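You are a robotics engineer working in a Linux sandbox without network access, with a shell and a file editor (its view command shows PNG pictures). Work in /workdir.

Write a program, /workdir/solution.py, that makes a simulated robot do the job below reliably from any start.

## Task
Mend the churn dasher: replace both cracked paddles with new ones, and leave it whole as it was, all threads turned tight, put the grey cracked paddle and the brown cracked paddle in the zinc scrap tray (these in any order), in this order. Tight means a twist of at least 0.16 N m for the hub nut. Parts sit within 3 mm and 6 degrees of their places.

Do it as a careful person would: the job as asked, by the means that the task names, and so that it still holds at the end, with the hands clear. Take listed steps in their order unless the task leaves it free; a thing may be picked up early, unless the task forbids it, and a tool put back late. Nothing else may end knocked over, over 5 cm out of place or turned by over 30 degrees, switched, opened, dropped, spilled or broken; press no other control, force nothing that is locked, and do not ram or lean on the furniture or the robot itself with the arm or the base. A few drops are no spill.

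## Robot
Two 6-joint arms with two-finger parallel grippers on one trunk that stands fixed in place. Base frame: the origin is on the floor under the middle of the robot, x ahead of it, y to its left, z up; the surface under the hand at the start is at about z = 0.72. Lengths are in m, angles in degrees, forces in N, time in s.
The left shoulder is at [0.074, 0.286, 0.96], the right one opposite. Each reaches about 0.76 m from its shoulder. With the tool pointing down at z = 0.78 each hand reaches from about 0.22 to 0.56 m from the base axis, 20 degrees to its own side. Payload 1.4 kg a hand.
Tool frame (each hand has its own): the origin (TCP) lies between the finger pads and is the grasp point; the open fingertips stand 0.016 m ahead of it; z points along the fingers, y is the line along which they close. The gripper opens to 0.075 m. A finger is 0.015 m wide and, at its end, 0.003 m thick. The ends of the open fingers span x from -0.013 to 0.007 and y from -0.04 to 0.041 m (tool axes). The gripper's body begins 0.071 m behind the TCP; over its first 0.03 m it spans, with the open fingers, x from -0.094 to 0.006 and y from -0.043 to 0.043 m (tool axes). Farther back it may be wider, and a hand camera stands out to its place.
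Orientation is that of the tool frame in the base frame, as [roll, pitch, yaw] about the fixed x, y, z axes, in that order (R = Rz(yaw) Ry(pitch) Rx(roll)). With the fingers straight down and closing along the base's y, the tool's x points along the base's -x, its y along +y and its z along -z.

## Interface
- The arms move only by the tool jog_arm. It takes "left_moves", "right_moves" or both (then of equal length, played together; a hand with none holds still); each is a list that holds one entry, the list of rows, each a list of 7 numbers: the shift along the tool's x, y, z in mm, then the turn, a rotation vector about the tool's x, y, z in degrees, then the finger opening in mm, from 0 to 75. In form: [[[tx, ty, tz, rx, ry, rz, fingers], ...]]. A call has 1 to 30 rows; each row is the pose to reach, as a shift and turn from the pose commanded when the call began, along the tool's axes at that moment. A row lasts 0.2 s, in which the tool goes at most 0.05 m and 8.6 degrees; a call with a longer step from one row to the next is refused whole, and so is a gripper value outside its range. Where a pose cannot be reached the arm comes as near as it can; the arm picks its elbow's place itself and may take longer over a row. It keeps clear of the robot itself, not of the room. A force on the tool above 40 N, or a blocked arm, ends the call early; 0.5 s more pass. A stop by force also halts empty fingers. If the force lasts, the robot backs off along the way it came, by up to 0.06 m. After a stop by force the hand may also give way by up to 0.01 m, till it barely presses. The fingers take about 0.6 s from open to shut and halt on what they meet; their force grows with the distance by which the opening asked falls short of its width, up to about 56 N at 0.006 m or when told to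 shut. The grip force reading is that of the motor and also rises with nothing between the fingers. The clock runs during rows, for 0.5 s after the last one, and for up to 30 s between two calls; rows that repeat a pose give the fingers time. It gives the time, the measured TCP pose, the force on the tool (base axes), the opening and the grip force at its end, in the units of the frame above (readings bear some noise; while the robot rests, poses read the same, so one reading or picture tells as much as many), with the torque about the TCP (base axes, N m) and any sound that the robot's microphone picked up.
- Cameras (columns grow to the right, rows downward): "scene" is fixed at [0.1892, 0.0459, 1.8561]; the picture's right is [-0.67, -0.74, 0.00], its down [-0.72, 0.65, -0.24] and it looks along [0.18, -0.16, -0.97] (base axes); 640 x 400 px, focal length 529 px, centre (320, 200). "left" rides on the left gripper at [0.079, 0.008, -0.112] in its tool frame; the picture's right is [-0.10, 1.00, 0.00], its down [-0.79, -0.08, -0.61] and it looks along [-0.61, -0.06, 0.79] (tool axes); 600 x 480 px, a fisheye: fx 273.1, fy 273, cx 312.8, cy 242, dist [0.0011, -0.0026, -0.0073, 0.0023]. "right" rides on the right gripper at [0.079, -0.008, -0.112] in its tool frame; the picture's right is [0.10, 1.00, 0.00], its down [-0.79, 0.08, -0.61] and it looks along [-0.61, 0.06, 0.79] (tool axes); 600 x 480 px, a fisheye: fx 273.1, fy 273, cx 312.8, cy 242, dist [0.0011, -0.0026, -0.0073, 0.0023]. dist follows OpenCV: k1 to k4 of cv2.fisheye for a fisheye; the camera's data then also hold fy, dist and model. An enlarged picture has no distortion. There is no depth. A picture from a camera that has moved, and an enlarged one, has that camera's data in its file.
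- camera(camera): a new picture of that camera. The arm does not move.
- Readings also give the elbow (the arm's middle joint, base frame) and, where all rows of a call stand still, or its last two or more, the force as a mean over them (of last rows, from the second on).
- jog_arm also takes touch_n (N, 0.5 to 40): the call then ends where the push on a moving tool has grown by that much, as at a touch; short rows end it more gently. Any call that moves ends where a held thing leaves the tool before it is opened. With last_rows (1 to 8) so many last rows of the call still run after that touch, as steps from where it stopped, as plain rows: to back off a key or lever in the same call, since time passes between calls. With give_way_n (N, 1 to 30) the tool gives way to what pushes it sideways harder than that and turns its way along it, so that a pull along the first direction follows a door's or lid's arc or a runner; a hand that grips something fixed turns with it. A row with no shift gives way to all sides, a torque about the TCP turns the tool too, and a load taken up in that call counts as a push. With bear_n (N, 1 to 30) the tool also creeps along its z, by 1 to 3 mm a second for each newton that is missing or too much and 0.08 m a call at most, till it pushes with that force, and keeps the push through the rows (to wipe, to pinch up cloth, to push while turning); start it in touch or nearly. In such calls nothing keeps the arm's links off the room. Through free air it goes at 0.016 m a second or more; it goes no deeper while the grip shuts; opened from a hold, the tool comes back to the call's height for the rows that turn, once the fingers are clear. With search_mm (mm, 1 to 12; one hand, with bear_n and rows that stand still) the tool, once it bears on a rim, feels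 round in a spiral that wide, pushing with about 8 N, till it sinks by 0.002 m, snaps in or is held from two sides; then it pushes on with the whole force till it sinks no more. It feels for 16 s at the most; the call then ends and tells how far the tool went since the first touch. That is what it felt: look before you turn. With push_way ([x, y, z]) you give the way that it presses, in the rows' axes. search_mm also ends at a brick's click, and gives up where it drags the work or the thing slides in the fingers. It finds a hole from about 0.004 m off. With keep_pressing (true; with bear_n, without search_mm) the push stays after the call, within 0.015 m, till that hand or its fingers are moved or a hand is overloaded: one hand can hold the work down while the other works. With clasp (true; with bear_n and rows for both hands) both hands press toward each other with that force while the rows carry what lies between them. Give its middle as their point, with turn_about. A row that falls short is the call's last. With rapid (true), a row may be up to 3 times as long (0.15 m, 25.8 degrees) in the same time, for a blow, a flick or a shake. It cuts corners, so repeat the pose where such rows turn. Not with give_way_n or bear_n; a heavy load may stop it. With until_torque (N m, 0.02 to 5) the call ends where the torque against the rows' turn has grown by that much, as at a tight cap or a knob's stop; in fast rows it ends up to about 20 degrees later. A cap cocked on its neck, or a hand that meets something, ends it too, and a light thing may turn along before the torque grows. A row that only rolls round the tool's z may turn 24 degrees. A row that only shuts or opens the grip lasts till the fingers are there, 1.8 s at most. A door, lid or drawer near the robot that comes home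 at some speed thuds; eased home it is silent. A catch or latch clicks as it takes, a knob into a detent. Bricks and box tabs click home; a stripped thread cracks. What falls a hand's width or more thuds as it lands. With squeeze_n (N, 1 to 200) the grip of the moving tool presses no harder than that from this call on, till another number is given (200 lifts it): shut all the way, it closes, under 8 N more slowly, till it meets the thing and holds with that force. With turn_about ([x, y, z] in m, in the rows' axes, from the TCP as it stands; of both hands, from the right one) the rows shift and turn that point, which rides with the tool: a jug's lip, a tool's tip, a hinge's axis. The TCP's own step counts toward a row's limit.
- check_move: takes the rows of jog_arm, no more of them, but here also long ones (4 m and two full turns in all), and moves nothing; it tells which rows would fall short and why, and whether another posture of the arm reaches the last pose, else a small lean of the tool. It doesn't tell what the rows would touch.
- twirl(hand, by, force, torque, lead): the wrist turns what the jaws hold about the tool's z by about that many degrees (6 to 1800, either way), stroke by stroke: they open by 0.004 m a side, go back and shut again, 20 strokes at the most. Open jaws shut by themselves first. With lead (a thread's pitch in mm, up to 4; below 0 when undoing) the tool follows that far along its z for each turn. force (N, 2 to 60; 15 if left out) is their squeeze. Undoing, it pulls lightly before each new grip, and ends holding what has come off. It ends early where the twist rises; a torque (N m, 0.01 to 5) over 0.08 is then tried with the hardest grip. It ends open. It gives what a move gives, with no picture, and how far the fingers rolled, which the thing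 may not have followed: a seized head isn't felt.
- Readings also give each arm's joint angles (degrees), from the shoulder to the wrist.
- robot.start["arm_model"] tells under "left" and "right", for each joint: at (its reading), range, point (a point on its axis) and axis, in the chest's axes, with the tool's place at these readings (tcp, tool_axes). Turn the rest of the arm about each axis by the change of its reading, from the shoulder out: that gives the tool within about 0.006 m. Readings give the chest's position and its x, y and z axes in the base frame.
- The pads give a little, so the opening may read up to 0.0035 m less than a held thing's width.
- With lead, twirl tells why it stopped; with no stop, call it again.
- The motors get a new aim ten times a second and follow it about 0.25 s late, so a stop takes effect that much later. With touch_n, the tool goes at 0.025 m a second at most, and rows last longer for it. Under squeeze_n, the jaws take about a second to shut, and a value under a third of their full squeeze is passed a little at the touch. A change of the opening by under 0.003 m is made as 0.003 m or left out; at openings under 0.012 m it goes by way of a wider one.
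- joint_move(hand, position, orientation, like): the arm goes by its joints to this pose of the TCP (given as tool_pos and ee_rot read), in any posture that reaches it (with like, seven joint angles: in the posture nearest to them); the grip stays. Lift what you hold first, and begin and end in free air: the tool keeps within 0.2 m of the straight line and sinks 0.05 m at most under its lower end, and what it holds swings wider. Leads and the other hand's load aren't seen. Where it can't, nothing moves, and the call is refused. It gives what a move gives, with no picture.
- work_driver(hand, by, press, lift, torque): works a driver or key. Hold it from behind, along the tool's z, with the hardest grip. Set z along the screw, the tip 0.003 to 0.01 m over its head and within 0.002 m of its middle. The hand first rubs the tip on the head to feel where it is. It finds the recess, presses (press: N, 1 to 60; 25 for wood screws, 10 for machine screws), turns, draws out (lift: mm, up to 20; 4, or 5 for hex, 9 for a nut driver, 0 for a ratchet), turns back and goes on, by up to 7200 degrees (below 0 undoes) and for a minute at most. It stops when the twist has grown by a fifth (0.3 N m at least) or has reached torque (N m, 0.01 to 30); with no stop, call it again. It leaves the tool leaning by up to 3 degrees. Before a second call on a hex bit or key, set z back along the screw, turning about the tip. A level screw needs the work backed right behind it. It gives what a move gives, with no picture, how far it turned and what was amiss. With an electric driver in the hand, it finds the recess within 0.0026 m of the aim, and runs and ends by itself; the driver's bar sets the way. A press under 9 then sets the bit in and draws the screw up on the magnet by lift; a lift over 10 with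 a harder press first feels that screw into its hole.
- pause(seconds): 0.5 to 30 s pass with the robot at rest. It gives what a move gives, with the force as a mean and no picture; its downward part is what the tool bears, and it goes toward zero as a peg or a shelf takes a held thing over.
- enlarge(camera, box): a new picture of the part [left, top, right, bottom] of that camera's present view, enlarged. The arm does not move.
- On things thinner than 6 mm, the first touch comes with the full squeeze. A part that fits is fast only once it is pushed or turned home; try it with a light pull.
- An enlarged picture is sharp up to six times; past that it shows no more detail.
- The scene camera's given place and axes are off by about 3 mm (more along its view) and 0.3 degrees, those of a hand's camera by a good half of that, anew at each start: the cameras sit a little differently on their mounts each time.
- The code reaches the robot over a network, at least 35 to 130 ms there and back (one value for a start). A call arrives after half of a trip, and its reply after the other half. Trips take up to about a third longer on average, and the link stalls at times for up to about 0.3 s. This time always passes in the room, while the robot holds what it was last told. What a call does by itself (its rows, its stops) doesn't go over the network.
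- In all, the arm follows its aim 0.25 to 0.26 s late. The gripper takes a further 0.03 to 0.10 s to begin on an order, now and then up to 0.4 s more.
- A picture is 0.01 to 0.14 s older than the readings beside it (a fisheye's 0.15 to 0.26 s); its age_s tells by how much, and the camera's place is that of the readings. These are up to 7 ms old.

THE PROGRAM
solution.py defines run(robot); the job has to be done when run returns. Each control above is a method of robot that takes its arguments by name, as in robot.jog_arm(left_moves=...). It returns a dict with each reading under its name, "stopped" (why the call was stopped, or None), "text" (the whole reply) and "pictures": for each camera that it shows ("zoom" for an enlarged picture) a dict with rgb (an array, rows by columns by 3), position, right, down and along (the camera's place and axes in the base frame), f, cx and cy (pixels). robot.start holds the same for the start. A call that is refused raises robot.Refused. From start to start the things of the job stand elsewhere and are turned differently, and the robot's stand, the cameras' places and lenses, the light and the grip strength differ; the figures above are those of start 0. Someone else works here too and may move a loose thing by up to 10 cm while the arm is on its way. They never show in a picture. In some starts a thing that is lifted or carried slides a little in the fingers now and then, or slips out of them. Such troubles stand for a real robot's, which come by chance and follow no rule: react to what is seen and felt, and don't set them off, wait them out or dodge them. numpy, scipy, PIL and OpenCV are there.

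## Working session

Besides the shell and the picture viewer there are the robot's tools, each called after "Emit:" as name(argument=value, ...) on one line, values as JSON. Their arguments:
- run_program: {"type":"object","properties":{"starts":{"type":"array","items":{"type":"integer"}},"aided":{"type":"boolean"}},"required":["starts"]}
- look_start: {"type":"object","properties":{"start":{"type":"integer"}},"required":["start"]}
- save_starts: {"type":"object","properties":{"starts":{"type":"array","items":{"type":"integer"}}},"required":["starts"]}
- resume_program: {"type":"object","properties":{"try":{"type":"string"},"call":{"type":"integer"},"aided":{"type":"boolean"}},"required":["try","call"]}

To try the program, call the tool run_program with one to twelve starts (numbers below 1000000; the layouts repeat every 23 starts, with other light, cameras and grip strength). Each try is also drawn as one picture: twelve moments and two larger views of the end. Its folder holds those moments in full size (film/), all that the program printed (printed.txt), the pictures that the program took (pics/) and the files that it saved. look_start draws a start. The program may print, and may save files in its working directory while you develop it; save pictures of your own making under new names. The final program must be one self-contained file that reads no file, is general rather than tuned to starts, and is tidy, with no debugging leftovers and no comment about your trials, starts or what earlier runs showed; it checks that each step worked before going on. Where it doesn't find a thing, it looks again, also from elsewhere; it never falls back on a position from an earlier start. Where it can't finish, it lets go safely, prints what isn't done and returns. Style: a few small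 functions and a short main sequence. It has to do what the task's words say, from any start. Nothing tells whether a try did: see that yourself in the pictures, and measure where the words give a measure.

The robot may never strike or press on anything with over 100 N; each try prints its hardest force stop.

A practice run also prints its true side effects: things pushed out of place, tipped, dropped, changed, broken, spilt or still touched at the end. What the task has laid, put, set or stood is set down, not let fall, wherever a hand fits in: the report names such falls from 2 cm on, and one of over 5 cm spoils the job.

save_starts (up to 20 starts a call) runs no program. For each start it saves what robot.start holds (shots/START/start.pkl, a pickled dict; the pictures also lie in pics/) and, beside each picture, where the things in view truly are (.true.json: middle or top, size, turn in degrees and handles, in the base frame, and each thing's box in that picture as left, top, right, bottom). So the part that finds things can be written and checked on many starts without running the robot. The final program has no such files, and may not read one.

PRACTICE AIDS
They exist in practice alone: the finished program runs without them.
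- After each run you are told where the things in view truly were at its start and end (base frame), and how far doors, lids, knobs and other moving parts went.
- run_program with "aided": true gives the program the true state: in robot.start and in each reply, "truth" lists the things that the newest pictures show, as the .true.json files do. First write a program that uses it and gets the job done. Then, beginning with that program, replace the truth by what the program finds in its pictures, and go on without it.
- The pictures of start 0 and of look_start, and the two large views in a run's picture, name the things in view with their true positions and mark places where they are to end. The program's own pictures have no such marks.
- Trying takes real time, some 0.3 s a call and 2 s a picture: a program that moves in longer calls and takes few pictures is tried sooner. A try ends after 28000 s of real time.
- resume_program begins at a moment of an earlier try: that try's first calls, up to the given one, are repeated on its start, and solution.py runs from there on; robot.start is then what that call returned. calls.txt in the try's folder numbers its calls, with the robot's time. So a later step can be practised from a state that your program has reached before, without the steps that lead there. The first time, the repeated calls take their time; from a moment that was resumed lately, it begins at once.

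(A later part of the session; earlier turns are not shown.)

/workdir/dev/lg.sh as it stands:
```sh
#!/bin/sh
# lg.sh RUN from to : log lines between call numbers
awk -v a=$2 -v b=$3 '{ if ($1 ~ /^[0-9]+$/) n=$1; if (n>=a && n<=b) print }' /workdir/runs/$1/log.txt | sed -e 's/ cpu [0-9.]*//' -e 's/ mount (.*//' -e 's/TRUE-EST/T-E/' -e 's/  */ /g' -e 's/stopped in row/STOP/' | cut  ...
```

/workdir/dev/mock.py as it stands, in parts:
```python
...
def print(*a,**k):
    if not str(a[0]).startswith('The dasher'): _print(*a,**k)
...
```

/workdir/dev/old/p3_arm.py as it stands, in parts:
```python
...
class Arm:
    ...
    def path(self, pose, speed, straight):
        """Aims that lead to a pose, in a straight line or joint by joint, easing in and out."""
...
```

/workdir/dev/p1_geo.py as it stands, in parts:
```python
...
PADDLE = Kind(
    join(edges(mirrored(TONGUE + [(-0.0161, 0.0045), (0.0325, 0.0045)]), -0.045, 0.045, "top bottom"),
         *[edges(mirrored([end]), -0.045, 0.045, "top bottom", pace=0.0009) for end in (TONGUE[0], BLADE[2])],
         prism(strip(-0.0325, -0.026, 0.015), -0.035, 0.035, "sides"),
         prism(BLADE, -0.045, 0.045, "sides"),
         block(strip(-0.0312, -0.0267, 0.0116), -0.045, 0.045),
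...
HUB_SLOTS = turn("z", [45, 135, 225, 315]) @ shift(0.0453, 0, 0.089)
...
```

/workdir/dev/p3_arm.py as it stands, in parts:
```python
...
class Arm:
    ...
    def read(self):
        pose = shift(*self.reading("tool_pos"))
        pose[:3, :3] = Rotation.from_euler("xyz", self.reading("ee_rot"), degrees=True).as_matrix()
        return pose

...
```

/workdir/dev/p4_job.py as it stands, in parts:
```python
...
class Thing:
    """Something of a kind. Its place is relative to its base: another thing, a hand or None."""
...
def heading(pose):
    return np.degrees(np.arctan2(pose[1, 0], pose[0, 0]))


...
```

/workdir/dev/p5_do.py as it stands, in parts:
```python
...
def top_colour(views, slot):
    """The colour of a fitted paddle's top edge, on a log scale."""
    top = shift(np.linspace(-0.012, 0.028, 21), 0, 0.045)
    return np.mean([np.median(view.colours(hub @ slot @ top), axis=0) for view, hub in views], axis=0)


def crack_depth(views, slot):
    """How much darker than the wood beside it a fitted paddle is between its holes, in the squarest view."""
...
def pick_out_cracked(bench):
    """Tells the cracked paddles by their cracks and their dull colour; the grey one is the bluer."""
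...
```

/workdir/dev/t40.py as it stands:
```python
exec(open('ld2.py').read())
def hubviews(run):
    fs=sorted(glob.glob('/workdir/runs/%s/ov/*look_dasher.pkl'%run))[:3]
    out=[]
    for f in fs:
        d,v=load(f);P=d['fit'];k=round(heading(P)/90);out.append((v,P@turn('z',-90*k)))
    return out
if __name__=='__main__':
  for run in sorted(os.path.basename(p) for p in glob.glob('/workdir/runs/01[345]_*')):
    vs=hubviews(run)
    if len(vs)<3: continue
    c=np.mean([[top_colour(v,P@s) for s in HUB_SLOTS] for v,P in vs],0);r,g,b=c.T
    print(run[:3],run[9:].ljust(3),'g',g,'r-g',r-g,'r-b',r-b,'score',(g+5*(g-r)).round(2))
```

```bash
cd /workdir/dev; export OMP_NUM_THREADS=1; cat > t48.py <<'EOF'
src=open('t40.py').read().split("if __name__")[0];exec(src)
import types
for run in sorted(os.path.basename(p) for p in glob.glob('/workdir/runs/01[345]_*')):
    vs=hubviews(run)
    if len(vs)<3: continue
    study=lambda b,t:vs
    b=types.SimpleNamespace(hub=None,setbacks=0,fitted=[Thing('p%d'%k,PADDLE) for k in range(4)])
    pick_out_cracked(b)
    red, green, blue = np.transpose([top_colour(vs, slot) for slot in HUB_SLOTS])
    wear = np.array([crack_depth(vs, slot) for slot in HUB_SLOTS]) + 0.5 * (red - 3 * green + 2 * blue)
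    o=np.sort(wear)
    print(run,wear,'gap %.2f'%(o[2]-o[1]),[p.name[:2] for p in b.fitted],[round(heading(vs[0][1]@s)) for s in b.slots])
EOF
python3 t48.py
```

```text
013_start0 [-0.22  0.24  0.26 -0.23] gap 0.46 ['p0', 'br', 'gr', 'p3'] [-136, 134]
013_start11 [-0.2   0.3   0.25 -0.25] gap 0.45 ['p0', 'br', 'gr', 'p3'] [-138, 132]
013_start13 [-0.16  0.12  0.21 -0.24] gap 0.27 ['p0', 'br', 'gr', 'p3'] [-133, 137]
013_start14 [-0.18  0.18  0.37 -0.21] gap 0.36 ['p0', 'br', 'gr', 'p3'] [-134, 136]
013_start16 [-0.19  0.32  0.38 -0.2 ] gap 0.51 ['p0', 'br', 'gr', 'p3'] [-136, 134]
013_start17 [-0.22  0.23  0.28 -0.27] gap 0.45 ['p0', 'br', 'gr', 'p3'] [-134, 136]
013_start2 [-0.14  0.16  0.32 -0.16] gap 0.31 ['p0', 'br', 'gr', 'p3'] [-135, 135]
013_start20 [-0.13  0.19  0.28 -0.22] gap 0.32 ['p0', 'br', 'gr', 'p3'] [-138, 132]
013_start22 [-0.18  0.08  0.12 -0.21] gap 0.26 ['p0', 'br', 'gr', 'p3'] [-135, 134]
013_start3 [-0.19  0.21  0.2  -0.19] gap 0.40 ['p0', 'br', 'gr', 'p3'] [-136, 134]
013_start5 [-0.25  0.21  0.23 -0.24] gap 0.46 ['p0', 'br', 'gr', 'p3'] [-139, 131]
013_start7 [-0.23  0.26  0.39 -0.24] gap 0.49 ['p0', 'br', 'gr', 'p3'] [-137, 133]
014_start10 [-0.17  0.18  0.31 -0.23] gap 0.34 ['p0', 'br', 'gr', 'p3'] [-136, 134]
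014_start11 [-0.21  0.26  0.33 -0.28] gap 0.47 ['p0', 'br', 'gr', 'p3'] [-138, 132]
014_start12 [-0.22  0.14  0.24 -0.28] gap 0.36 ['p0', 'br', 'gr', 'p3'] [-135, 135]
014_start14 [-0.18  0.22  0.39 -0.21] gap 0.40 ['p0', 'br', 'gr', 'p3'] [-134, 136]
014_start15 [-0.21  0.06  0.15 -0.31] gap 0.27 ['p0', 'br', 'gr', 'p3'] [-133, 137]
014_start16 [-0.19  0.31  0.41 -0.21] gap 0.50 ['p0', 'br', 'gr', 'p3'] [-135, 135]
014_start22 [-0.18  0.12  0.12 -0.2 ] gap 0.30 ['p0', 'br', 'gr', 'p3'] [-136, 134]
014_start3 [-0.18  0.18  0.28 -0.19] gap 0.36 ['p0', 'br', 'gr', 'p3'] [-136, 134]
014_start4 [-0.25  0.15  0.19 -0.25] gap 0.40 ['p0', 'br', 'gr', 'p3'] [-140, 130]
014_start7 [-0.23  0.33  0.35 -0.23] gap 0.56 ['p0', 'br', 'gr', 'p3'] [-137, 133]
014_start8 [-0.23  0.17  0.19 -0.25] gap 0.39 ['p0', 'br', 'gr', 'p3'] [-138, 132]
014_start9 [-0.2   0.17  0.28 -0.23] gap 0.37 ['p0', 'br', 'gr', 'p3'] [-133, 137]
015_start40 [-0.18  0.27  0.24 -0.16] gap 0.40 ['p0', 'br', 'gr', 'p3'] [-135, 135]
015_start41 [-0.24  0.25  0.29 -0.25] gap 0.49 ['p0', 'br', 'gr', 'p3'] [-136, 134]
015_start42 [-0.18  0.08  0.28 -0.22] gap 0.26 ['p0', 'br', 'gr', 'p3'] [-132, 138]
015_start43 [-0.14  0.1   0.29 -0.23] gap 0.24 ['p0', 'br', 'gr', 'p3'] [-138, 132]
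015_start44 [-0.2   0.09  0.24 -0.23] gap 0.29 ['p0', 'br', 'gr', 'p3'] [-131, 139]
015_start46 [-0.21  0.27  0.42 -0.23] gap 0.48 ['p0', 'br', 'gr', 'p3'] [-136, 134]
015_start47 [-0.18  0.25  0.3  -0.18] gap 0.43 ['p0', 'br', 'gr', 'p3'] [-136, 134]
015_start48 [-0.19  0.32  0.35 -0.22] gap 0.52 ['p0', 'br', 'gr', 'p3'] [-135, 135]
015_start51 [-0.13  0.11  0.16 -0.16] gap 0.24 ['p0', 'br', 'gr', 'p3'] [-139, 131]
015_start52 [-0.2   0.23  0.3  -0.21] gap 0.42 ['p0', 'br', 'gr', 'p3'] [-141, 129]
015_start54 [-0.2   0.11  0.3  -0.21] gap 0.32 ['p0', 'br', 'gr', 'p3'] [-138, 132]
015_start59 [-0.17  0.08  0.26 -0.27] gap 0.24 ['p0', 'br', 'gr', 'p3'] [-132, 138]
```

Emit:
run_program(starts=[51,101,102,103,107,122,129,135,100,105,120,111])

```text
start 51: the program ran to its end; ended at 618 s after 366 calls; force stops 0; side effects: none; picture: runs/018_start51/film.png
truly, at the start (base frame, m): paddle middle [0.518, 0.263, 0.777], turned 14.0 degrees; paddle middle [0.537, -0.262, 0.809], turned -45.0 degrees; paddle middle [0.537, -0.198, 0.809], turned 45.0 degrees; paddle middle [0.532, 0.205, 0.777], turned 14.0 degrees; hub nut middle [0.505, -0.23, 0.866], turned -90.0 degrees; cracked paddle middle [0.473, -0.262, 0.809], turned -135.0 degrees; cracked paddle middle [0.473, -0.198, 0.809], turned 135.0 degrees; scrap tray top [0.521, -0.026, 0.724], turned -14.0 degrees; dasher hub middle [0.505, -0.23, 0.795], turned -90.0 degrees; paddle rest middle [0.525, 0.234, 0.737], turned -76.0 degrees; zinc scrap tray middle [0.521, -0.026, 0.735], turned -14.0 degrees
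truly, at the end (base frame, m): paddle middle [0.474, -0.198, 0.809], turned 135.0 degrees; paddle middle [0.537, -0.262, 0.809], turned -45.0 degrees; paddle middle [0.537, -0.198, 0.809], turned 45.0 degrees; paddle middle [0.473, -0.261, 0.809], turned -135.0 degrees; hub nut middle [0.505, -0.23, 0.866], turned 103.0 degrees; cracked paddle middle [0.546, -0.037, 0.742], turned -120.0 degrees; cracked paddle middle [0.563, -0.037, 0.73], turned -101.0 degrees; scrap tray top [0.522, -0.026, 0.724], turned -14.0 degrees; dasher hub middle [0.505, -0.23, 0.795], turned -90.0 degrees
The dasher is mended and the cracked paddles lie in the tray.
calls 367 t 618.2

start 101: the program ran to its end; ended at 612 s after 377 calls; force stops 0; side effects: none; picture: runs/018_start101/film.png
truly, at the start (base frame, m): paddle middle [0.458, 0.363, 0.777], turned -25.0 degrees; paddle middle [0.487, -0.212, 0.809], turned -45.0 degrees; paddle middle [0.487, -0.148, 0.809], turned 45.0 degrees; paddle middle [0.433, 0.309, 0.777], turned -25.0 degrees; hub nut middle [0.455, -0.18, 0.866], turned -90.0 degrees; cracked paddle middle [0.423, -0.212, 0.809], turned -135.0 degrees; cracked paddle middle [0.423, -0.148, 0.809], turned 135.0 degrees; scrap tray top [0.372, 0.04, 0.724], turned 122.0 degrees; paddle rest middle [0.445, 0.336, 0.737], turned -115.0 degrees
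truly, at the end (base frame, m): paddle middle [0.424, -0.148, 0.809], turned 135.0 degrees; paddle middle [0.487, -0.212, 0.809], turned -45.0 degrees; paddle middle [0.487, -0.148, 0.809], turned 45.0 degrees; paddle middle [0.423, -0.211, 0.809], turned -135.0 degrees; hub nut middle [0.455, -0.18, 0.866], turned 140.0 degrees; cracked paddle middle [0.36, 0.076, 0.73], turned -72.0 degrees; cracked paddle middle [0.395, 0.004, 0.73], turned -58.0 degrees; scrap tray top [0.372, 0.04, 0.724], turned 122.0 degrees; paddle rest middle [0.445, 0.336, 0.737], turned -115.0 degrees; dasher hub middle [0.455, -0.18, 0.795], turned -90.0 degrees
The dasher is mended and the cracked paddles lie in the tray.
calls 378 t 611.6

start 102: the program ran to its end; ended at 676 s after 427 calls; force stops 0; side effects: none; picture: runs/018_start102/film.png
truly, at the start (base frame, m): paddle middle [0.376, 0.319, 0.777], turned -2.0 degrees; paddle middle [0.487, -0.212, 0.809], turned -45.0 degrees; paddle middle [0.487, -0.148, 0.809], turned 45.0 degrees; paddle middle [0.374, 0.259, 0.777], turned -2.0 degrees; hub nut middle [0.455, -0.18, 0.866], turned -90.0 degrees; cracked paddle middle [0.423, -0.212, 0.809], turned -135.0 degrees; cracked paddle middle [0.423, -0.148, 0.809], turned 135.0 degrees; scrap tray top [0.408, 0.064, 0.724], turned 79.0 degrees; zinc scrap tray middle [0.408, 0.064, 0.735], turned 79.0 degrees; paddle rest middle [0.375, 0.289, 0.737], turned -92.0 degrees; dasher hub middle [0.455, -0.18, 0.795], turned -90.0 degrees
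truly, at the end (base frame, m): paddle middle [0.424, -0.148, 0.809], turned 135.0 degrees; paddle middle [0.487, -0.212, 0.809], turned -45.0 degrees; paddle middle [0.487, -0.148, 0.809], turned 45.0 degrees; paddle middle [0.423, -0.212, 0.809], turned -135.0 degrees; hub nut middle [0.455, -0.18, 0.866], turned -144.0 degrees; cracked paddle middle [0.406, 0.024, 0.73], turned 79.0 degrees; cracked paddle middle [0.425, 0.103, 0.73], turned -101.0 degrees; scrap tray top [0.408, 0.064, 0.724], turned 79.0 degrees; paddle rest middle [0.375, 0.289, 0.737], turned -92.0 degrees; dasher hub middle [0.455, -0.18, 0.795], turned -90.0 degrees
! 270 411 the new paddle does not go in
The dasher is mended and the cracked paddles lie in the tray.
calls 428 t 676.1

start 103: the program ran to its end; ended at 715 s after 404 calls; force stops 0; side effects: none; picture: runs/018_start103/film.png
truly, at the start (base frame, m): paddle middle [0.52, 0.263, 0.777], turned 31.0 degrees; paddle middle [0.587, -0.312, 0.809], turned -45.0 degrees; paddle middle [0.587, -0.248, 0.809], turned 45.0 degrees; paddle middle [0.552, 0.212, 0.777], turned 31.0 degrees; hub nut middle [0.555, -0.28, 0.866], turned -90.0 degrees; cracked paddle middle [0.523, -0.312, 0.809], turned -135.0 degrees; cracked paddle middle [0.523, -0.248, 0.809], turned 135.0 degrees; scrap tray top [0.463, -0.068, 0.724], turned 152.0 degrees; paddle rest middle [0.536, 0.237, 0.737], turned -59.0 degrees
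truly, at the end (base frame, m): paddle middle [0.524, -0.248, 0.809], turned 135.0 degrees; paddle middle [0.586, -0.312, 0.809], turned -45.0 degrees; paddle middle [0.587, -0.249, 0.809], turned 45.0 degrees; paddle middle [0.523, -0.312, 0.809], turned -135.0 degrees; hub nut middle [0.555, -0.28, 0.865], turned 114.0 degrees; cracked paddle middle [0.505, -0.079, 0.73], turned 152.0 degrees; cracked paddle middle [0.429, -0.049, 0.73], turned -27.0 degrees; scrap tray top [0.463, -0.068, 0.724], turned 152.0 degrees; dasher hub middle [0.555, -0.28, 0.795], turned -90.0 degrees
The dasher is mended and the cracked paddles lie in the tray.
calls 405 t 714.5

start 107: the program ran to its end; ended at 358 s after 232 calls; force stops 0; side effects: none; picture: runs/018_start107/film.png
truly, at the start (base frame, m): paddle middle [0.388, 0.266, 0.777], turned -23.0 degrees; paddle middle [0.537, -0.162, 0.809], turned -45.0 degrees; paddle middle [0.537, -0.098, 0.809], turned 45.0 degrees; paddle middle [0.364, 0.211, 0.777], turned -23.0 degrees; hub nut middle [0.505, -0.13, 0.866], turned -90.0 degrees; cracked paddle middle [0.473, -0.162, 0.809], turned -135.0 degrees; cracked paddle middle [0.473, -0.098, 0.809], turned 135.0 degrees; scrap tray top [0.641, 0.08, 0.724], turned -128.0 degrees; dasher hub middle [0.505, -0.13, 0.795], turned -90.0 degrees; paddle rest middle [0.376, 0.238, 0.737], turned -113.0 degrees
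truly, at the end (base frame, m): paddle middle [0.388, 0.266, 0.777], turned -23.0 degrees; paddle middle [0.537, -0.162, 0.809], turned -45.0 degrees; paddle middle [0.537, -0.098, 0.809], turned 45.0 degrees; paddle middle [0.339, 0.07, 0.765], turned -60.0 degrees; hub nut middle [0.516, -0.316, 0.732], turned 35.0 degrees; cracked paddle middle [0.299, -0.08, 0.765], turned 149.0 degrees; cracked paddle middle [0.556, 0.385, 0.765], turned -151.0 degrees; scrap tray top [0.641, 0.08, 0.724], turned -128.0 degrees; paddle rest middle [0.375, 0.238, 0.737], turned -113.0 degrees; dasher hub middle [0.505, -0.13, 0.795], turned -90.0 degrees; zinc scrap tray middle [0.641, 0.08, 0.735], turned -128.0 degrees
REFUSED row 1 steps farther than a row can; nothing moved
REFUSED row 1 steps farther than a row can; nothing moved
REFUSED row 1 steps farther than a row can; nothing moved
! 195 319 the fingers missed the new paddle
! 203 328 the fingers missed the new paddle
REFUSED row 1 steps farther than a row can; nothing moved
! 218 342 the fingers missed the new paddle
! 226 351 the fingers missed the new paddle
REFUSED row 1 steps farther than a row can; nothing moved
aborted
calls 233 t 357.5

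start 122: the program ran to its end; ended at 670 s after 401 calls; force stops 0; side effects: none; picture: runs/018_start122/film.png
truly, at the start (base frame, m): paddle middle [0.375, 0.293, 0.777], turned 18.0 degrees; paddle middle [0.537, -0.262, 0.809], turned -45.0 degrees; paddle middle [0.537, -0.198, 0.809], turned 45.0 degrees; paddle middle [0.393, 0.236, 0.777], turned 18.0 degrees; hub nut middle [0.505, -0.23, 0.866], turned -90.0 degrees; cracked paddle middle [0.473, -0.262, 0.809], turned -135.0 degrees; cracked paddle middle [0.473, -0.198, 0.809], turned 135.0 degrees; scrap tray top [0.572, 0.014, 0.724], turned -42.0 degrees; paddle rest middle [0.384, 0.264, 0.737], turned -72.0 degrees; zinc scrap tray middle [0.572, 0.014, 0.735], turned -42.0 degrees
truly, at the end (base frame, m): paddle middle [0.474, -0.198, 0.809], turned 135.0 degrees; paddle middle [0.536, -0.262, 0.809], turned -45.0 degrees; paddle middle [0.537, -0.199, 0.809], turned 45.0 degrees; paddle middle [0.473, -0.261, 0.809], turned -135.0 degrees; hub nut middle [0.505, -0.23, 0.865], turned 126.0 degrees; cracked paddle middle [0.616, 0.005, 0.73], turned -41.0 degrees; cracked paddle middle [0.54, 0.041, 0.73], turned -42.0 degrees; scrap tray top [0.572, 0.014, 0.724], turned -42.0 degrees; paddle rest middle [0.384, 0.264, 0.737], turned -72.0 degrees; dasher hub middle [0.505, -0.23, 0.795], turned -90.0 degrees
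The dasher is mended and the cracked paddles lie in the tray.
calls 402 t 670.3

start 129: the program ran to its end; ended at 672 s after 403 calls; force stops 0; side effects: none; picture: runs/018_start129/film.png
truly, at the start (base frame, m): paddle middle [0.593, 0.275, 0.777], turned 23.0 degrees; paddle middle [0.537, -0.212, 0.809], turned -45.0 degrees; paddle middle [0.537, -0.148, 0.809], turned 45.0 degrees; paddle middle [0.617, 0.22, 0.777], turned 23.0 degrees; hub nut middle [0.505, -0.18, 0.866], turned -90.0 degrees; cracked paddle middle [0.473, -0.212, 0.809], turned -135.0 degrees; cracked paddle middle [0.473, -0.148, 0.809], turned 135.0 degrees; scrap tray top [0.482, 0.058, 0.724], turned 4.0 degrees
truly, at the end (base frame, m): paddle middle [0.474, -0.148, 0.809], turned 135.0 degrees; paddle middle [0.537, -0.212, 0.809], turned -45.0 degrees; paddle middle [0.537, -0.148, 0.809], turned 45.0 degrees; paddle middle [0.473, -0.212, 0.809], turned -135.0 degrees; hub nut middle [0.505, -0.18, 0.866], turned 162.0 degrees; cracked paddle middle [0.528, 0.052, 0.73], turned -175.0 degrees; cracked paddle middle [0.442, 0.057, 0.73], turned 169.0 degrees; scrap tray top [0.48, 0.057, 0.724], turned 4.0 degrees
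! 135 245 a part slipped out of the right hand
! 351 592 the brown paddle is not where it was
The dasher is mended and the cracked paddles lie in the tray.
calls 404 t 671.9

start 135: the program ran to its end; ended at 670 s after 402 calls; force stops 0; side effects: none; picture: runs/018_start135/film.png
truly, at the start (base frame, m): paddle middle [0.475, 0.321, 0.777], turned -13.0 degrees; paddle middle [0.537, -0.162, 0.809], turned -45.0 degrees; paddle middle [0.537, -0.098, 0.809], turned 45.0 degrees; paddle middle [0.461, 0.262, 0.777], turned -13.0 degrees; hub nut middle [0.505, -0.13, 0.866], turned -90.0 degrees; cracked paddle middle [0.473, -0.162, 0.809], turned -135.0 degrees; cracked paddle middle [0.473, -0.098, 0.809], turned 135.0 degrees; scrap tray top [0.501, 0.078, 0.724], turned 36.0 degrees; dasher hub middle [0.505, -0.13, 0.795], turned -90.0 degrees; zinc scrap tray middle [0.501, 0.078, 0.735], turned 36.0 degrees; paddle rest middle [0.468, 0.291, 0.737], turned -103.0 degrees
truly, at the end (base frame, m): paddle middle [0.474, -0.098, 0.809], turned 135.0 degrees; paddle middle [0.537, -0.162, 0.809], turned -45.0 degrees; paddle middle [0.537, -0.099, 0.809], turned 45.0 degrees; paddle middle [0.473, -0.161, 0.809], turned -135.0 degrees; hub nut middle [0.505, -0.13, 0.866], turned 171.0 degrees; cracked paddle middle [0.462, 0.057, 0.73], turned 37.0 degrees; cracked paddle middle [0.53, 0.107, 0.73], turned -144.0 degrees; scrap tray top [0.501, 0.076, 0.724], turned 36.0 degrees; paddle rest middle [0.468, 0.291, 0.737], turned -103.0 degrees
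The dasher is mended and the cracked paddles lie in the tray.
calls 403 t 670.4

start 100: the program ran to its end; ended at 640 s after 366 calls; force stops 0; side effects: none; picture: runs/018_start100/film.png
truly, at the start (base frame, m): paddle middle [0.391, 0.247, 0.777], turned -35.0 degrees; paddle middle [0.537, -0.262, 0.809], turned -45.0 degrees; paddle middle [0.537, -0.198, 0.809], turned 45.0 degrees; paddle middle [0.356, 0.198, 0.777], turned -35.0 degrees; hub nut middle [0.505, -0.23, 0.866], turned -90.0 degrees; cracked paddle middle [0.473, -0.262, 0.809], turned -135.0 degrees; cracked paddle middle [0.473, -0.198, 0.809], turned 135.0 degrees; scrap tray top [0.587, -0.055, 0.724], turned 179.0 degrees; dasher hub middle [0.505, -0.23, 0.795], turned -90.0 degrees; paddle rest middle [0.373, 0.222, 0.737], turned -125.0 degrees; zinc scrap tray middle [0.587, -0.055, 0.735], turned 179.0 degrees
truly, at the end (base frame, m): paddle middle [0.474, -0.198, 0.809], turned 135.0 degrees; paddle middle [0.537, -0.262, 0.809], turned -45.0 degrees; paddle middle [0.537, -0.198, 0.809], turned 45.0 degrees; paddle middle [0.473, -0.262, 0.809], turned -135.0 degrees; hub nut middle [0.505, -0.23, 0.865], turned -102.0 degrees; cracked paddle middle [0.603, -0.063, 0.742], turned -106.0 degrees; cracked paddle middle [0.625, -0.065, 0.73], turned -92.0 degrees; scrap tray top [0.587, -0.056, 0.724], turned 179.0 degrees; paddle rest middle [0.373, 0.222, 0.737], turned -125.0 degrees; dasher hub middle [0.505, -0.23, 0.795], turned -90.0 degrees
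The dasher is mended and the cracked paddles lie in the tray.
calls 367 t 640.2

start 105: the program ran to its end; ended at 755 s after 465 calls; force stops 0; side effects: none; picture: runs/018_start105/film.png
truly, at the start (base frame, m): paddle middle [0.387, 0.255, 0.777], turned -8.0 degrees; paddle middle [0.537, -0.162, 0.809], turned -45.0 degrees; paddle middle [0.537, -0.098, 0.809], turned 45.0 degrees; paddle middle [0.378, 0.196, 0.777], turned -8.0 degrees; hub nut middle [0.505, -0.13, 0.866], turned -90.0 degrees; cracked paddle middle [0.473, -0.162, 0.809], turned -135.0 degrees; cracked paddle middle [0.473, -0.098, 0.809], turned 135.0 degrees; scrap tray top [0.636, 0.095, 0.724], turned 179.0 degrees; paddle rest middle [0.382, 0.226, 0.737], turned -98.0 degrees; dasher hub middle [0.505, -0.13, 0.795], turned -90.0 degrees; zinc scrap tray middle [0.636, 0.095, 0.735], turned 179.0 degrees
truly, at the end (base frame, m): paddle middle [0.474, -0.098, 0.809], turned 135.0 degrees; paddle middle [0.537, -0.162, 0.809], turned -45.0 degrees; paddle middle [0.537, -0.098, 0.809], turned 45.0 degrees; paddle middle [0.473, -0.161, 0.809], turned -135.0 degrees; hub nut middle [0.505, -0.13, 0.865], turned -97.0 degrees; cracked paddle middle [0.61, 0.085, 0.742], turned 89.0 degrees; cracked paddle middle [0.619, 0.097, 0.73], turned 118.0 degrees; scrap tray top [0.636, 0.095, 0.724], turned 179.0 degrees; paddle rest middle [0.382, 0.227, 0.737], turned -98.0 degrees
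The dasher is mended and the cracked paddles lie in the tray.
calls 466 t 754.7

start 120: the program ran to its end; ended at 626 s after 382 calls; force stops 0; side effects: none; picture: runs/018_start120/film.png
truly, at the start (base frame, m): paddle middle [0.518, 0.263, 0.777], turned 14.0 degrees; paddle middle [0.537, -0.262, 0.809], turned -45.0 degrees; paddle middle [0.537, -0.198, 0.809], turned 45.0 degrees; paddle middle [0.532, 0.205, 0.777], turned 14.0 degrees; hub nut middle [0.505, -0.23, 0.866], turned -90.0 degrees; cracked paddle middle [0.473, -0.262, 0.809], turned -135.0 degrees; cracked paddle middle [0.473, -0.198, 0.809], turned 135.0 degrees; scrap tray top [0.521, -0.026, 0.724], turned -14.0 degrees; paddle rest middle [0.525, 0.234, 0.737], turned -76.0 degrees
truly, at the end (base frame, m): paddle middle [0.473, -0.198, 0.809], turned 135.0 degrees; paddle middle [0.537, -0.262, 0.809], turned -45.0 degrees; paddle middle [0.537, -0.198, 0.809], turned 45.0 degrees; paddle middle [0.474, -0.262, 0.809], turned -135.0 degrees; hub nut middle [0.505, -0.23, 0.866], turned 142.0 degrees; cracked paddle middle [0.542, -0.038, 0.742], turned -120.0 degrees; cracked paddle middle [0.557, -0.043, 0.73], turned -104.0 degrees; scrap tray top [0.521, -0.026, 0.724], turned -14.0 degrees; dasher hub middle [0.505, -0.23, 0.795], turned -90.0 degrees
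The dasher is mended and the cracked paddles lie in the tray.
calls 383 t 625.9

start 111: the program ran to its end; ended at 650 s after 380 calls; force stops 0; side effects: none; picture: runs/018_start111/film.png
truly, at the start (base frame, m): paddle middle [0.54, 0.298, 0.777], turned -2.0 degrees; paddle middle [0.487, -0.212, 0.809], turned -45.0 degrees; paddle middle [0.487, -0.148, 0.809], turned 45.0 degrees; paddle middle [0.538, 0.238, 0.777], turned -2.0 degrees; hub nut middle [0.455, -0.18, 0.866], turned -90.0 degrees; cracked paddle middle [0.423, -0.212, 0.809], turned -135.0 degrees; cracked paddle middle [0.423, -0.148, 0.809], turned 135.0 degrees; scrap tray top [0.513, 0.08, 0.724], turned 158.0 degrees; paddle rest middle [0.539, 0.268, 0.737], turned -92.0 degrees; dasher hub middle [0.455, -0.18, 0.795], turned -90.0 degrees
truly, at the end (base frame, m): paddle middle [0.423, -0.147, 0.809], turned 135.0 degrees; paddle middle [0.487, -0.212, 0.809], turned -45.0 degrees; paddle middle [0.487, -0.148, 0.809], turned 45.0 degrees; paddle middle [0.423, -0.211, 0.809], turned -135.0 degrees; hub nut middle [0.455, -0.18, 0.866], turned -118.0 degrees; cracked paddle middle [0.546, 0.057, 0.73], turned 159.0 degrees; cracked paddle middle [0.471, 0.097, 0.73], turned -21.0 degrees; scrap tray top [0.514, 0.081, 0.724], turned 159.0 degrees; dasher hub middle [0.455, -0.18, 0.795], turned -90.0 degrees
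The dasher is mended and the cracked paddles lie in the tray.
calls 381 t 649.5
```

```bash
cd /workdir/dev; ls ../runs | tail -30 | tr '\n' ' '; export OMP_NUM_THREADS=1; (python3 rp.py 018_start107 & python3 rp.py 018_start102; wait); sh lg.sh 018_start107 160 233
```

```text
014_start22 014_start3 014_start4 014_start7 014_start8 014_start9 015_start40 015_start41 015_start42 015_start43 015_start44 015_start46 015_start47 015_start48 015_start51 015_start52 015_start54 015_start59 018_start100 018_start101 018_start102 018_start103 018_start105 018_start107 018_start111 018_start120 018_start122 018_start129 018_start135 018_start51 The dasher is mended and the cracked paddles lie in the tray.
160 281.4 l fingers<release<set_down<fit_new 1 [340.1 70.3 792.3|-179.6 20.2 120.7] err (-0.5 1.5 -1.5|0.1 0.1 0.2) q [103.] F [ 0. -0. 1.] Mz -0.02 op 36.1 
161 282.6 l back_off<release<set_down<fit_new 3 [342.9 70.3 825.3|-179.7 20.6 120.9] err (2.8 0.1 3.1|-0.2 -0.3 0.3) q [100.] F [ 1. -1. -2.] Mz -0.05 op 36.1 
162 283.7 l back_off<release<set_down<fit_new 3 [337.9 75.5 852.5|-179.9 20.7 120.8] err (1.2 -0.7 1.5|-0.3 -0.5 0.2) q [100.] F [ 0. -1. -2.] Mz 0.00 op 36.1 
 LOOK new paddle #164 [0.76 0.56] n251 d(0.5 1.7 -1.0|0.2 0.0 1.3) 
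165 289.3 l withdraw<travel<pick<fit_new 17 [239.4 500.8 982.5|179.8 0.6 -149.5] err (-0.6 0.8 2.5|0.5 -0.4 0.5) q [80.] F [-1. -1. -2.] Mz -0.04 op 36.1 
166 294.6 r travel<pick<fit_new 23 [351.6 64.6 876.7|-178.0 29.4 -57.8] err (5.1 4.8 24.4|0.2 -1.8 -0.0) q [63.] F [-4. -3. -0.] Mz -0.09 op 36.1 
 LOOK new paddle #168 [0.71 0.17 0.16] n297 d(-1.8 1.4 1.3|0.1 0.2 -0.3) 
169 297.8 r move<descend<pick<fit_new 5 [340.1 71.9 854.2|-179.0 29.3 -58.0] err (0.4 2.2 21.9|-0.4 -1.4 0.5) q [66.] F [ 0. -0. 2.] Mz 0.03 op 36.1 
170 298.9 r move<descend<pick<fit_new 3 [343.3 71.0 854.9|-179.1 29.6 -58.7] err (3.6 1.3 22.6|-0.2 -1.2 -0.2) q [65.] F [0. 1. 1.] Mz 0.04 op 36.1 
171 299.7 r fingers<pick<fit_new 1 [343.3 70.9 854.7|-179.1 29.6 -58.8] err (3.6 1.2 22.4|-0.2 -1.2 -0.3) q [66.] F [1. 0. 1.] Mz 0.01 op 36.1 
172 299.7 r back_off<pick<fit_new 3 [343.3 70.9 854.7|-179.1 29.6 -58.8] err (0.0 0.0 -30.0|-0.0 -0.0 -0.0) q [66.] F [1. 0. 1.] Mz 0.01 op 36.1 
173 300.7 r travel<pick<fit_new 1 [342.5 55.5 865.6|178.7 28.7 -59.7] err (-2.4 -5.6 12.1|-1.9 0.1 -0.0) q [65.] F [ 1. 1. -3.] Mz -0.02 op 36.1 
 LOOK new paddle #175 [0.8] n209 d(0.7 -1.1 0.5|-0.2 0.1 -0.1) 
176 303.5 r move<descend<pick<fit_new 4 [340.9 70.2 855.5|-179.3 29.1 -58.3] err (0.4 1.5 22.7|-0.5 -1.4 0.4) q [65.] F [1. 1. 2.] Mz 0.03 op 36.1 
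177 304.7 r move<descend<pick<fit_new 3 [344.6 68.9 856.4|-179.2 29.4 -58.9] err (4.1 0.2 23.6|-0.2 -1.3 -0.2) q [65.] F [-1. -0. 2.] Mz 0.05 op 36.1 
178 305.4 r fingers<pick<fit_new 1 [344.6 68.8 856.4|-179.2 29.3 -58.9] err (4.1 0.1 23.6|-0.3 -1.4 -0.2) q [65.] F [-1. 0. 2.] Mz -0.02 op 36.1 
179 305.4 r back_off<pick<fit_new 3 [344.6 68.8 856.4|-179.2 29.3 -58.9] err (-0.0 0.0 -30.0|0.0 -0.0 0.0) q [65.] F [-1. 0. 2.] Mz -0.02 op 36.1 
180 306.4 r travel<pick<fit_new 1 [344.9 54.6 867.1|178.4 28.7 -60.0] err (-0.8 -5.5 13.0|-1.8 0.1 -0.2) q [64.] F [ 2. 2. -2.] Mz -0.02 op 36.1 
 LOOK new paddle #182 [0.72 0.71] n277 d(0.3 0.6 0.1|0.0 -0.0 -0.1) 
183 309.6 r move<descend<pick<fit_new 5 [342.8 69.9 854.8|-179.2 29.1 -58.5] err (2.0 0.6 21.9|-0.5 -1.4 0.3) q [65.] F [ 0. -0. 1.] Mz 0.00 op 36.1 
184 310.7 r move<descend<pick<fit_new 3 [343.5 68.4 854.5|-179.6 29.1 -59.2] err (2.7 -0.9 21.5|-0.7 -1.1 -0.2) q [65.] F [-1. -1. 1.] Mz 0.01 op 36.1 
185 311.5 r fingers<pick<fit_new 1 [343.5 68.4 854.5|-179.6 29.1 -59.2] err (2.7 -0.9 21.5|-0.7 -1.1 -0.2) q [65.] F [ 0. -0. 1.] Mz 0.02 op 36.1 
186 311.5 r back_off<pick<fit_new 3 [343.5 68.4 854.5|-179.6 29.1 -59.2] err (-0.0 -0.0 -30.0|-0.0 0.0 -0.0) q [65.] F [ 0. -0. 1.] Mz 0.02 op 36.1 
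187 312.5 r travel<pick<fit_new 1 [342.2 56.7 866.2|178.7 28.8 -59.9] err (-3.8 -3.9 11.9|-1.7 -0.0 -0.0) q [65.] F [ 1. 2. -1.] Mz -0.05 op 36.1 
 LOOK new paddle #189 [0.78] n209 d(-0.2 0.0 0.2|0.1 -0.1 0.1) 
190 315.4 r move<descend<pick<fit_new 4 [342.1 70.5 855.1|-179.3 29.4 -58.5] err (1.5 1.3 22.0|-0.4 -1.1 0.2) q [65.] F [3. 2. 2.] Mz -0.06 op 36.1 
191 316.6 r move<descend<pick<fit_new 3 [343.6 69.1 853.9|-179.2 29.5 -58.9] err (3.0 -0.1 20.8|-0.3 -1.1 -0.2) q [66.] F [1. 1. 2.] Mz 0.02 op 36.1 
192 317.3 r fingers<pick<fit_new 1 [343.6 69.0 853.8|-179.3 29.5 -59.0] err (3.0 -0.2 20.7|-0.4 -1.1 -0.3) q [66.] F [0. 1. 1.] Mz 0.02 op 36.1 
193 318.5 r back_off<pick<fit_new 3 [345.4 70.7 905.9|-178.3 29.0 -58.5] err (1.9 1.7 22.0|0.1 -1.0 0.0) q [58.] F [-3. -3. -2.] Mz 0.03 op 36.1 
194 319.3 r back_off<pick<fit_new 1 [350.5 62.2 933.7|-178.6 28.8 -58.9] err (2.0 1.7 22.5|-0.2 -0.9 -0.2) q [53.] F [-1. 0. -2.] Mz -0.03 op 36.1 
!!! the fingers missed the new paddle
195 320.6 r travel<pick<fit_new 3 [348.5 60.5 876.3|-179.2 29.3 -58.9] err (2.7 -0.1 21.9|-0.4 -1.2 -0.2) q [64.] F [1. 1. 1.] Mz 0.02 op 36.1 
 LOOK new paddle #197 [0.7 0.27] n299 d(-0.2 -0.1 -0.7|0.0 0.0 -0.1) 
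198 323.8 r move<descend<pick<fit_new 5 [341.2 70.8 854.4|-178.9 29.3 -58.3] err (0.8 1.7 22.0|-0.4 -1.5 0.4) q [66.] F [2. 1. 2.] Mz 0.01 op 36.1 
199 325.0 r move<descend<pick<fit_new 3 [343.8 68.6 853.9|-179.1 29.5 -58.9] err (3.4 -0.5 21.5|-0.3 -1.2 -0.2) q [66.] F [2. 2. 1.] Mz 0.03 op 36.1 
200 325.8 r fingers<pick<fit_new 1 [343.6 68.0 853.1|-179.1 29.5 -58.9] err (3.2 -1.1 20.7|-0.3 -1.2 -0.2) q [66.] F [-0. 1. 1.] Mz -0.02 op 36.1 
201 327.0 r back_off<pick<fit_new 3 [346.2 70.5 905.7|-178.2 29.1 -58.4] err (2.6 2.4 22.6|0.1 -0.9 0.0) q [58.] F [-0. -1. -2.] Mz 0.04 op 36.1 
202 327.7 r back_off<pick<fit_new 1 [344.8 58.8 928.7|-179.6 28.5 -59.0] err (-3.6 -0.6 18.2|-1.1 -0.1 0.2) q [55.] F [-2. -2. -2.] Mz -0.03 op 36.1 
!!! the fingers missed the new paddle
203 329.1 r travel<pick<fit_new 3 [348.9 59.5 875.8|-179.3 29.2 -59.0] err (3.3 -0.9 22.2|-0.6 -1.2 -0.2) q [64.] F [3. 3. 2.] Mz -0.05 op 36.1 
 LOOK new paddle #205 [0.71 0.7 0.32] n299 d(-0.1 0.0 0.2|0.0 -0.0 -0.1) 
206 332.3 r move<descend<pick<fit_new 5 [341.2 71.9 854.2|-179.0 29.4 -58.3] err (0.9 2.7 21.5|-0.3 -1.3 0.5) q [66.] F [-0. 0. 1.] Mz 0.04 op 36.1 
207 333.4 r move<descend<pick<fit_new 3 [343.0 69.1 854.1|-179.5 29.6 -59.1] err (2.7 -0.1 21.5|-0.4 -0.9 -0.2) q [66.] F [-1. -1. 2.] Mz 0.02 op 36.1 
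208 334.2 r fingers<pick<fit_new 1 [343.0 69.0 854.1|-179.5 29.6 -59.1] err (2.7 -0.2 21.4|-0.4 -0.9 -0.2) q [66.] F [ 1. -0. 1.] Mz 0.01 op 36.1 
209 334.2 r back_off<pick<fit_new 3 [343.0 69.0 854.1|-179.5 29.6 -59.1] err (-0.0 -0.0 -30.0|-0.0 0.0 -0.0) q [66.] F [ 1. -0. 1.] Mz 0.01 op 36.1 
210 335.2 r travel<pick<fit_new 1 [343.8 54.7 867.6|179.0 28.9 -59.8] err (-1.6 -5.8 13.7|-1.6 -0.1 -0.1) q [65.] F [-1. 1. -2.] Mz -0.03 op 36.1 
 LOOK new paddle #212 [0.8] n209 d(0.6 -0.2 0.9|-0.0 -0.0 0.0) 
213 338.4 r move<descend<pick<fit_new 5 [342.9 69.9 854.3|-179.4 29.3 -59.1] err (2.1 1.0 20.8|-0.5 -1.0 -0.2) q [65.] F [2. 2. 1.] Mz 0.00 op 36.1 
214 339.6 r move<descend<pick<fit_new 3 [344.4 69.0 852.8|-179.2 29.2 -58.9] err (3.6 0.0 19.3|-0.5 -1.3 -0.1) q [66.] F [-1. -1. 2.] Mz 0.03 op 36.1 
215 340.3 r fingers<pick<fit_new 1 [344.4 69.1 853.0|-179.2 29.2 -58.8] err (3.6 0.1 19.5|-0.5 -1.3 -0.0) q [65.] F [0. 1. 1.] Mz -0.03 op 36.1 
216 341.5 r back_off<pick<fit_new 3 [347.3 71.6 904.9|-178.3 28.7 -58.4] err (2.9 2.5 21.9|0.0 -1.0 -0.1) q [57.] F [ 0. -0. -2.] Mz 0.01 op 36.1 
217 342.5 r back_off<pick<fit_new 2 [347.9 60.6 927.2|-179.3 28.2 -59.0] err (-1.3 0.0 16.8|-0.9 -0.4 -0.1) q [54.] F [ 2. 1. -1.] Mz -0.01 op 36.1 
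!!! the fingers missed the new paddle
218 343.8 r travel<pick<fit_new 3 [349.1 60.7 877.3|-178.9 29.2 -58.7] err (3.1 0.4 22.4|-0.3 -1.5 -0.1) q [64.] F [-3. -2. 1.] Mz -0.03 op 36.1 
 LOOK new paddle #220 [0.71 0.7 0.33] n298 d(-0.3 0.2 -1.1|0.0 -0.0 -0.0) 
221 346.9 r move<descend<pick<fit_new 5 [344.2 69.0 853.7|-179.2 29.3 -59.0] err (3.7 -0.1 21.3|-0.5 -1.2 -0.1) q [66.] F [1. 1. 2.] Mz 0.01 op 36.1 
222 348.1 r move<descend<pick<fit_new 3 [344.6 68.5 851.2|-179.1 29.4 -59.2] err (4.1 -0.6 18.8|-0.4 -1.2 -0.5) q [66.] F [-2. -1. 0.] Mz 0.01 op 36.1 
223 348.9 r fingers<pick<fit_new 1 [344.3 68.8 851.4|-179.1 29.4 -59.1] err (3.7 -0.3 19.0|-0.4 -1.2 -0.3) q [66.] F [1. 1. 1.] Mz 0.01 op 36.1 
224 350.1 r back_off<pick<fit_new 3 [347.1 71.5 903.5|-178.2 28.9 -58.5] err (2.8 2.7 22.1|0.0 -1.0 0.1) q [58.] F [-1. -1. -2.] Mz 0.07 op 36.1 
225 351.0 r back_off<pick<fit_new 2 [347.2 59.2 926.3|-179.4 28.5 -59.4] err (-1.8 -1.0 17.4|-0.9 -0.2 -0.1) q [55.] F [3. 4. 0.] Mz -0.02 op 36.1 
!!! the fingers missed the new paddle
226 352.3 r travel<pick<fit_new 3 [347.5 61.1 874.9|-179.1 29.4 -58.8] err (1.8 0.6 21.2|-0.3 -1.2 -0.0) q [64.] F [1. 1. 2.] Mz -0.04 op 36.1 
 LOOK new paddle #228 [0.71 0.7 ] n298 d(0.0 -0.2 -0.1|-0.0 -0.0 -0.0) 
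229 355.6 r move<descend<pick<fit_new 5 [342.0 68.9 854.6|-179.1 29.3 -58.8] err (1.5 -0.0 22.3|-0.4 -1.2 0.0) q [66.] F [2. 2. 2.] Mz 0.00 op 36.1 
230 356.7 r move<descend<pick<fit_new 3 [343.4 68.1 854.8|-179.0 29.4 -58.9] err (2.9 -0.9 22.5|-0.3 -1.2 -0.2) q [66.] F [1. 0. 1.] Mz 0.02 op 36.1 
231 357.5 r fingers<pick<fit_new 1 [343.4 68.1 854.7|-179.1 29.4 -58.9] err (2.9 -0.9 22.4|-0.3 -1.2 -0.1) q [66.] F [0. 1. 1.] Mz 0.00 op 36.1 
232 357.5 r back_off<pick<fit_new 3 [343.4 68.1 854.7|-179.1 29.4 -58.9] err (0.0 0.0 -30.0|0.0 -0.0 -0.0) q [66.] F [0. 1. 1.] Mz 0.00 op 36.1 
232 357.5 r travel<pick<fit_new 1 [343.4 68.1 854.7|-179.1 29.4 -58.9] err (-2.3 7.7 1.1|-0.3 -1.2 -0.1) q [66.] F [0. 1. 1.] Mz 0.00 op 36.1 
end at 232 of 233 (jog_arm)
```

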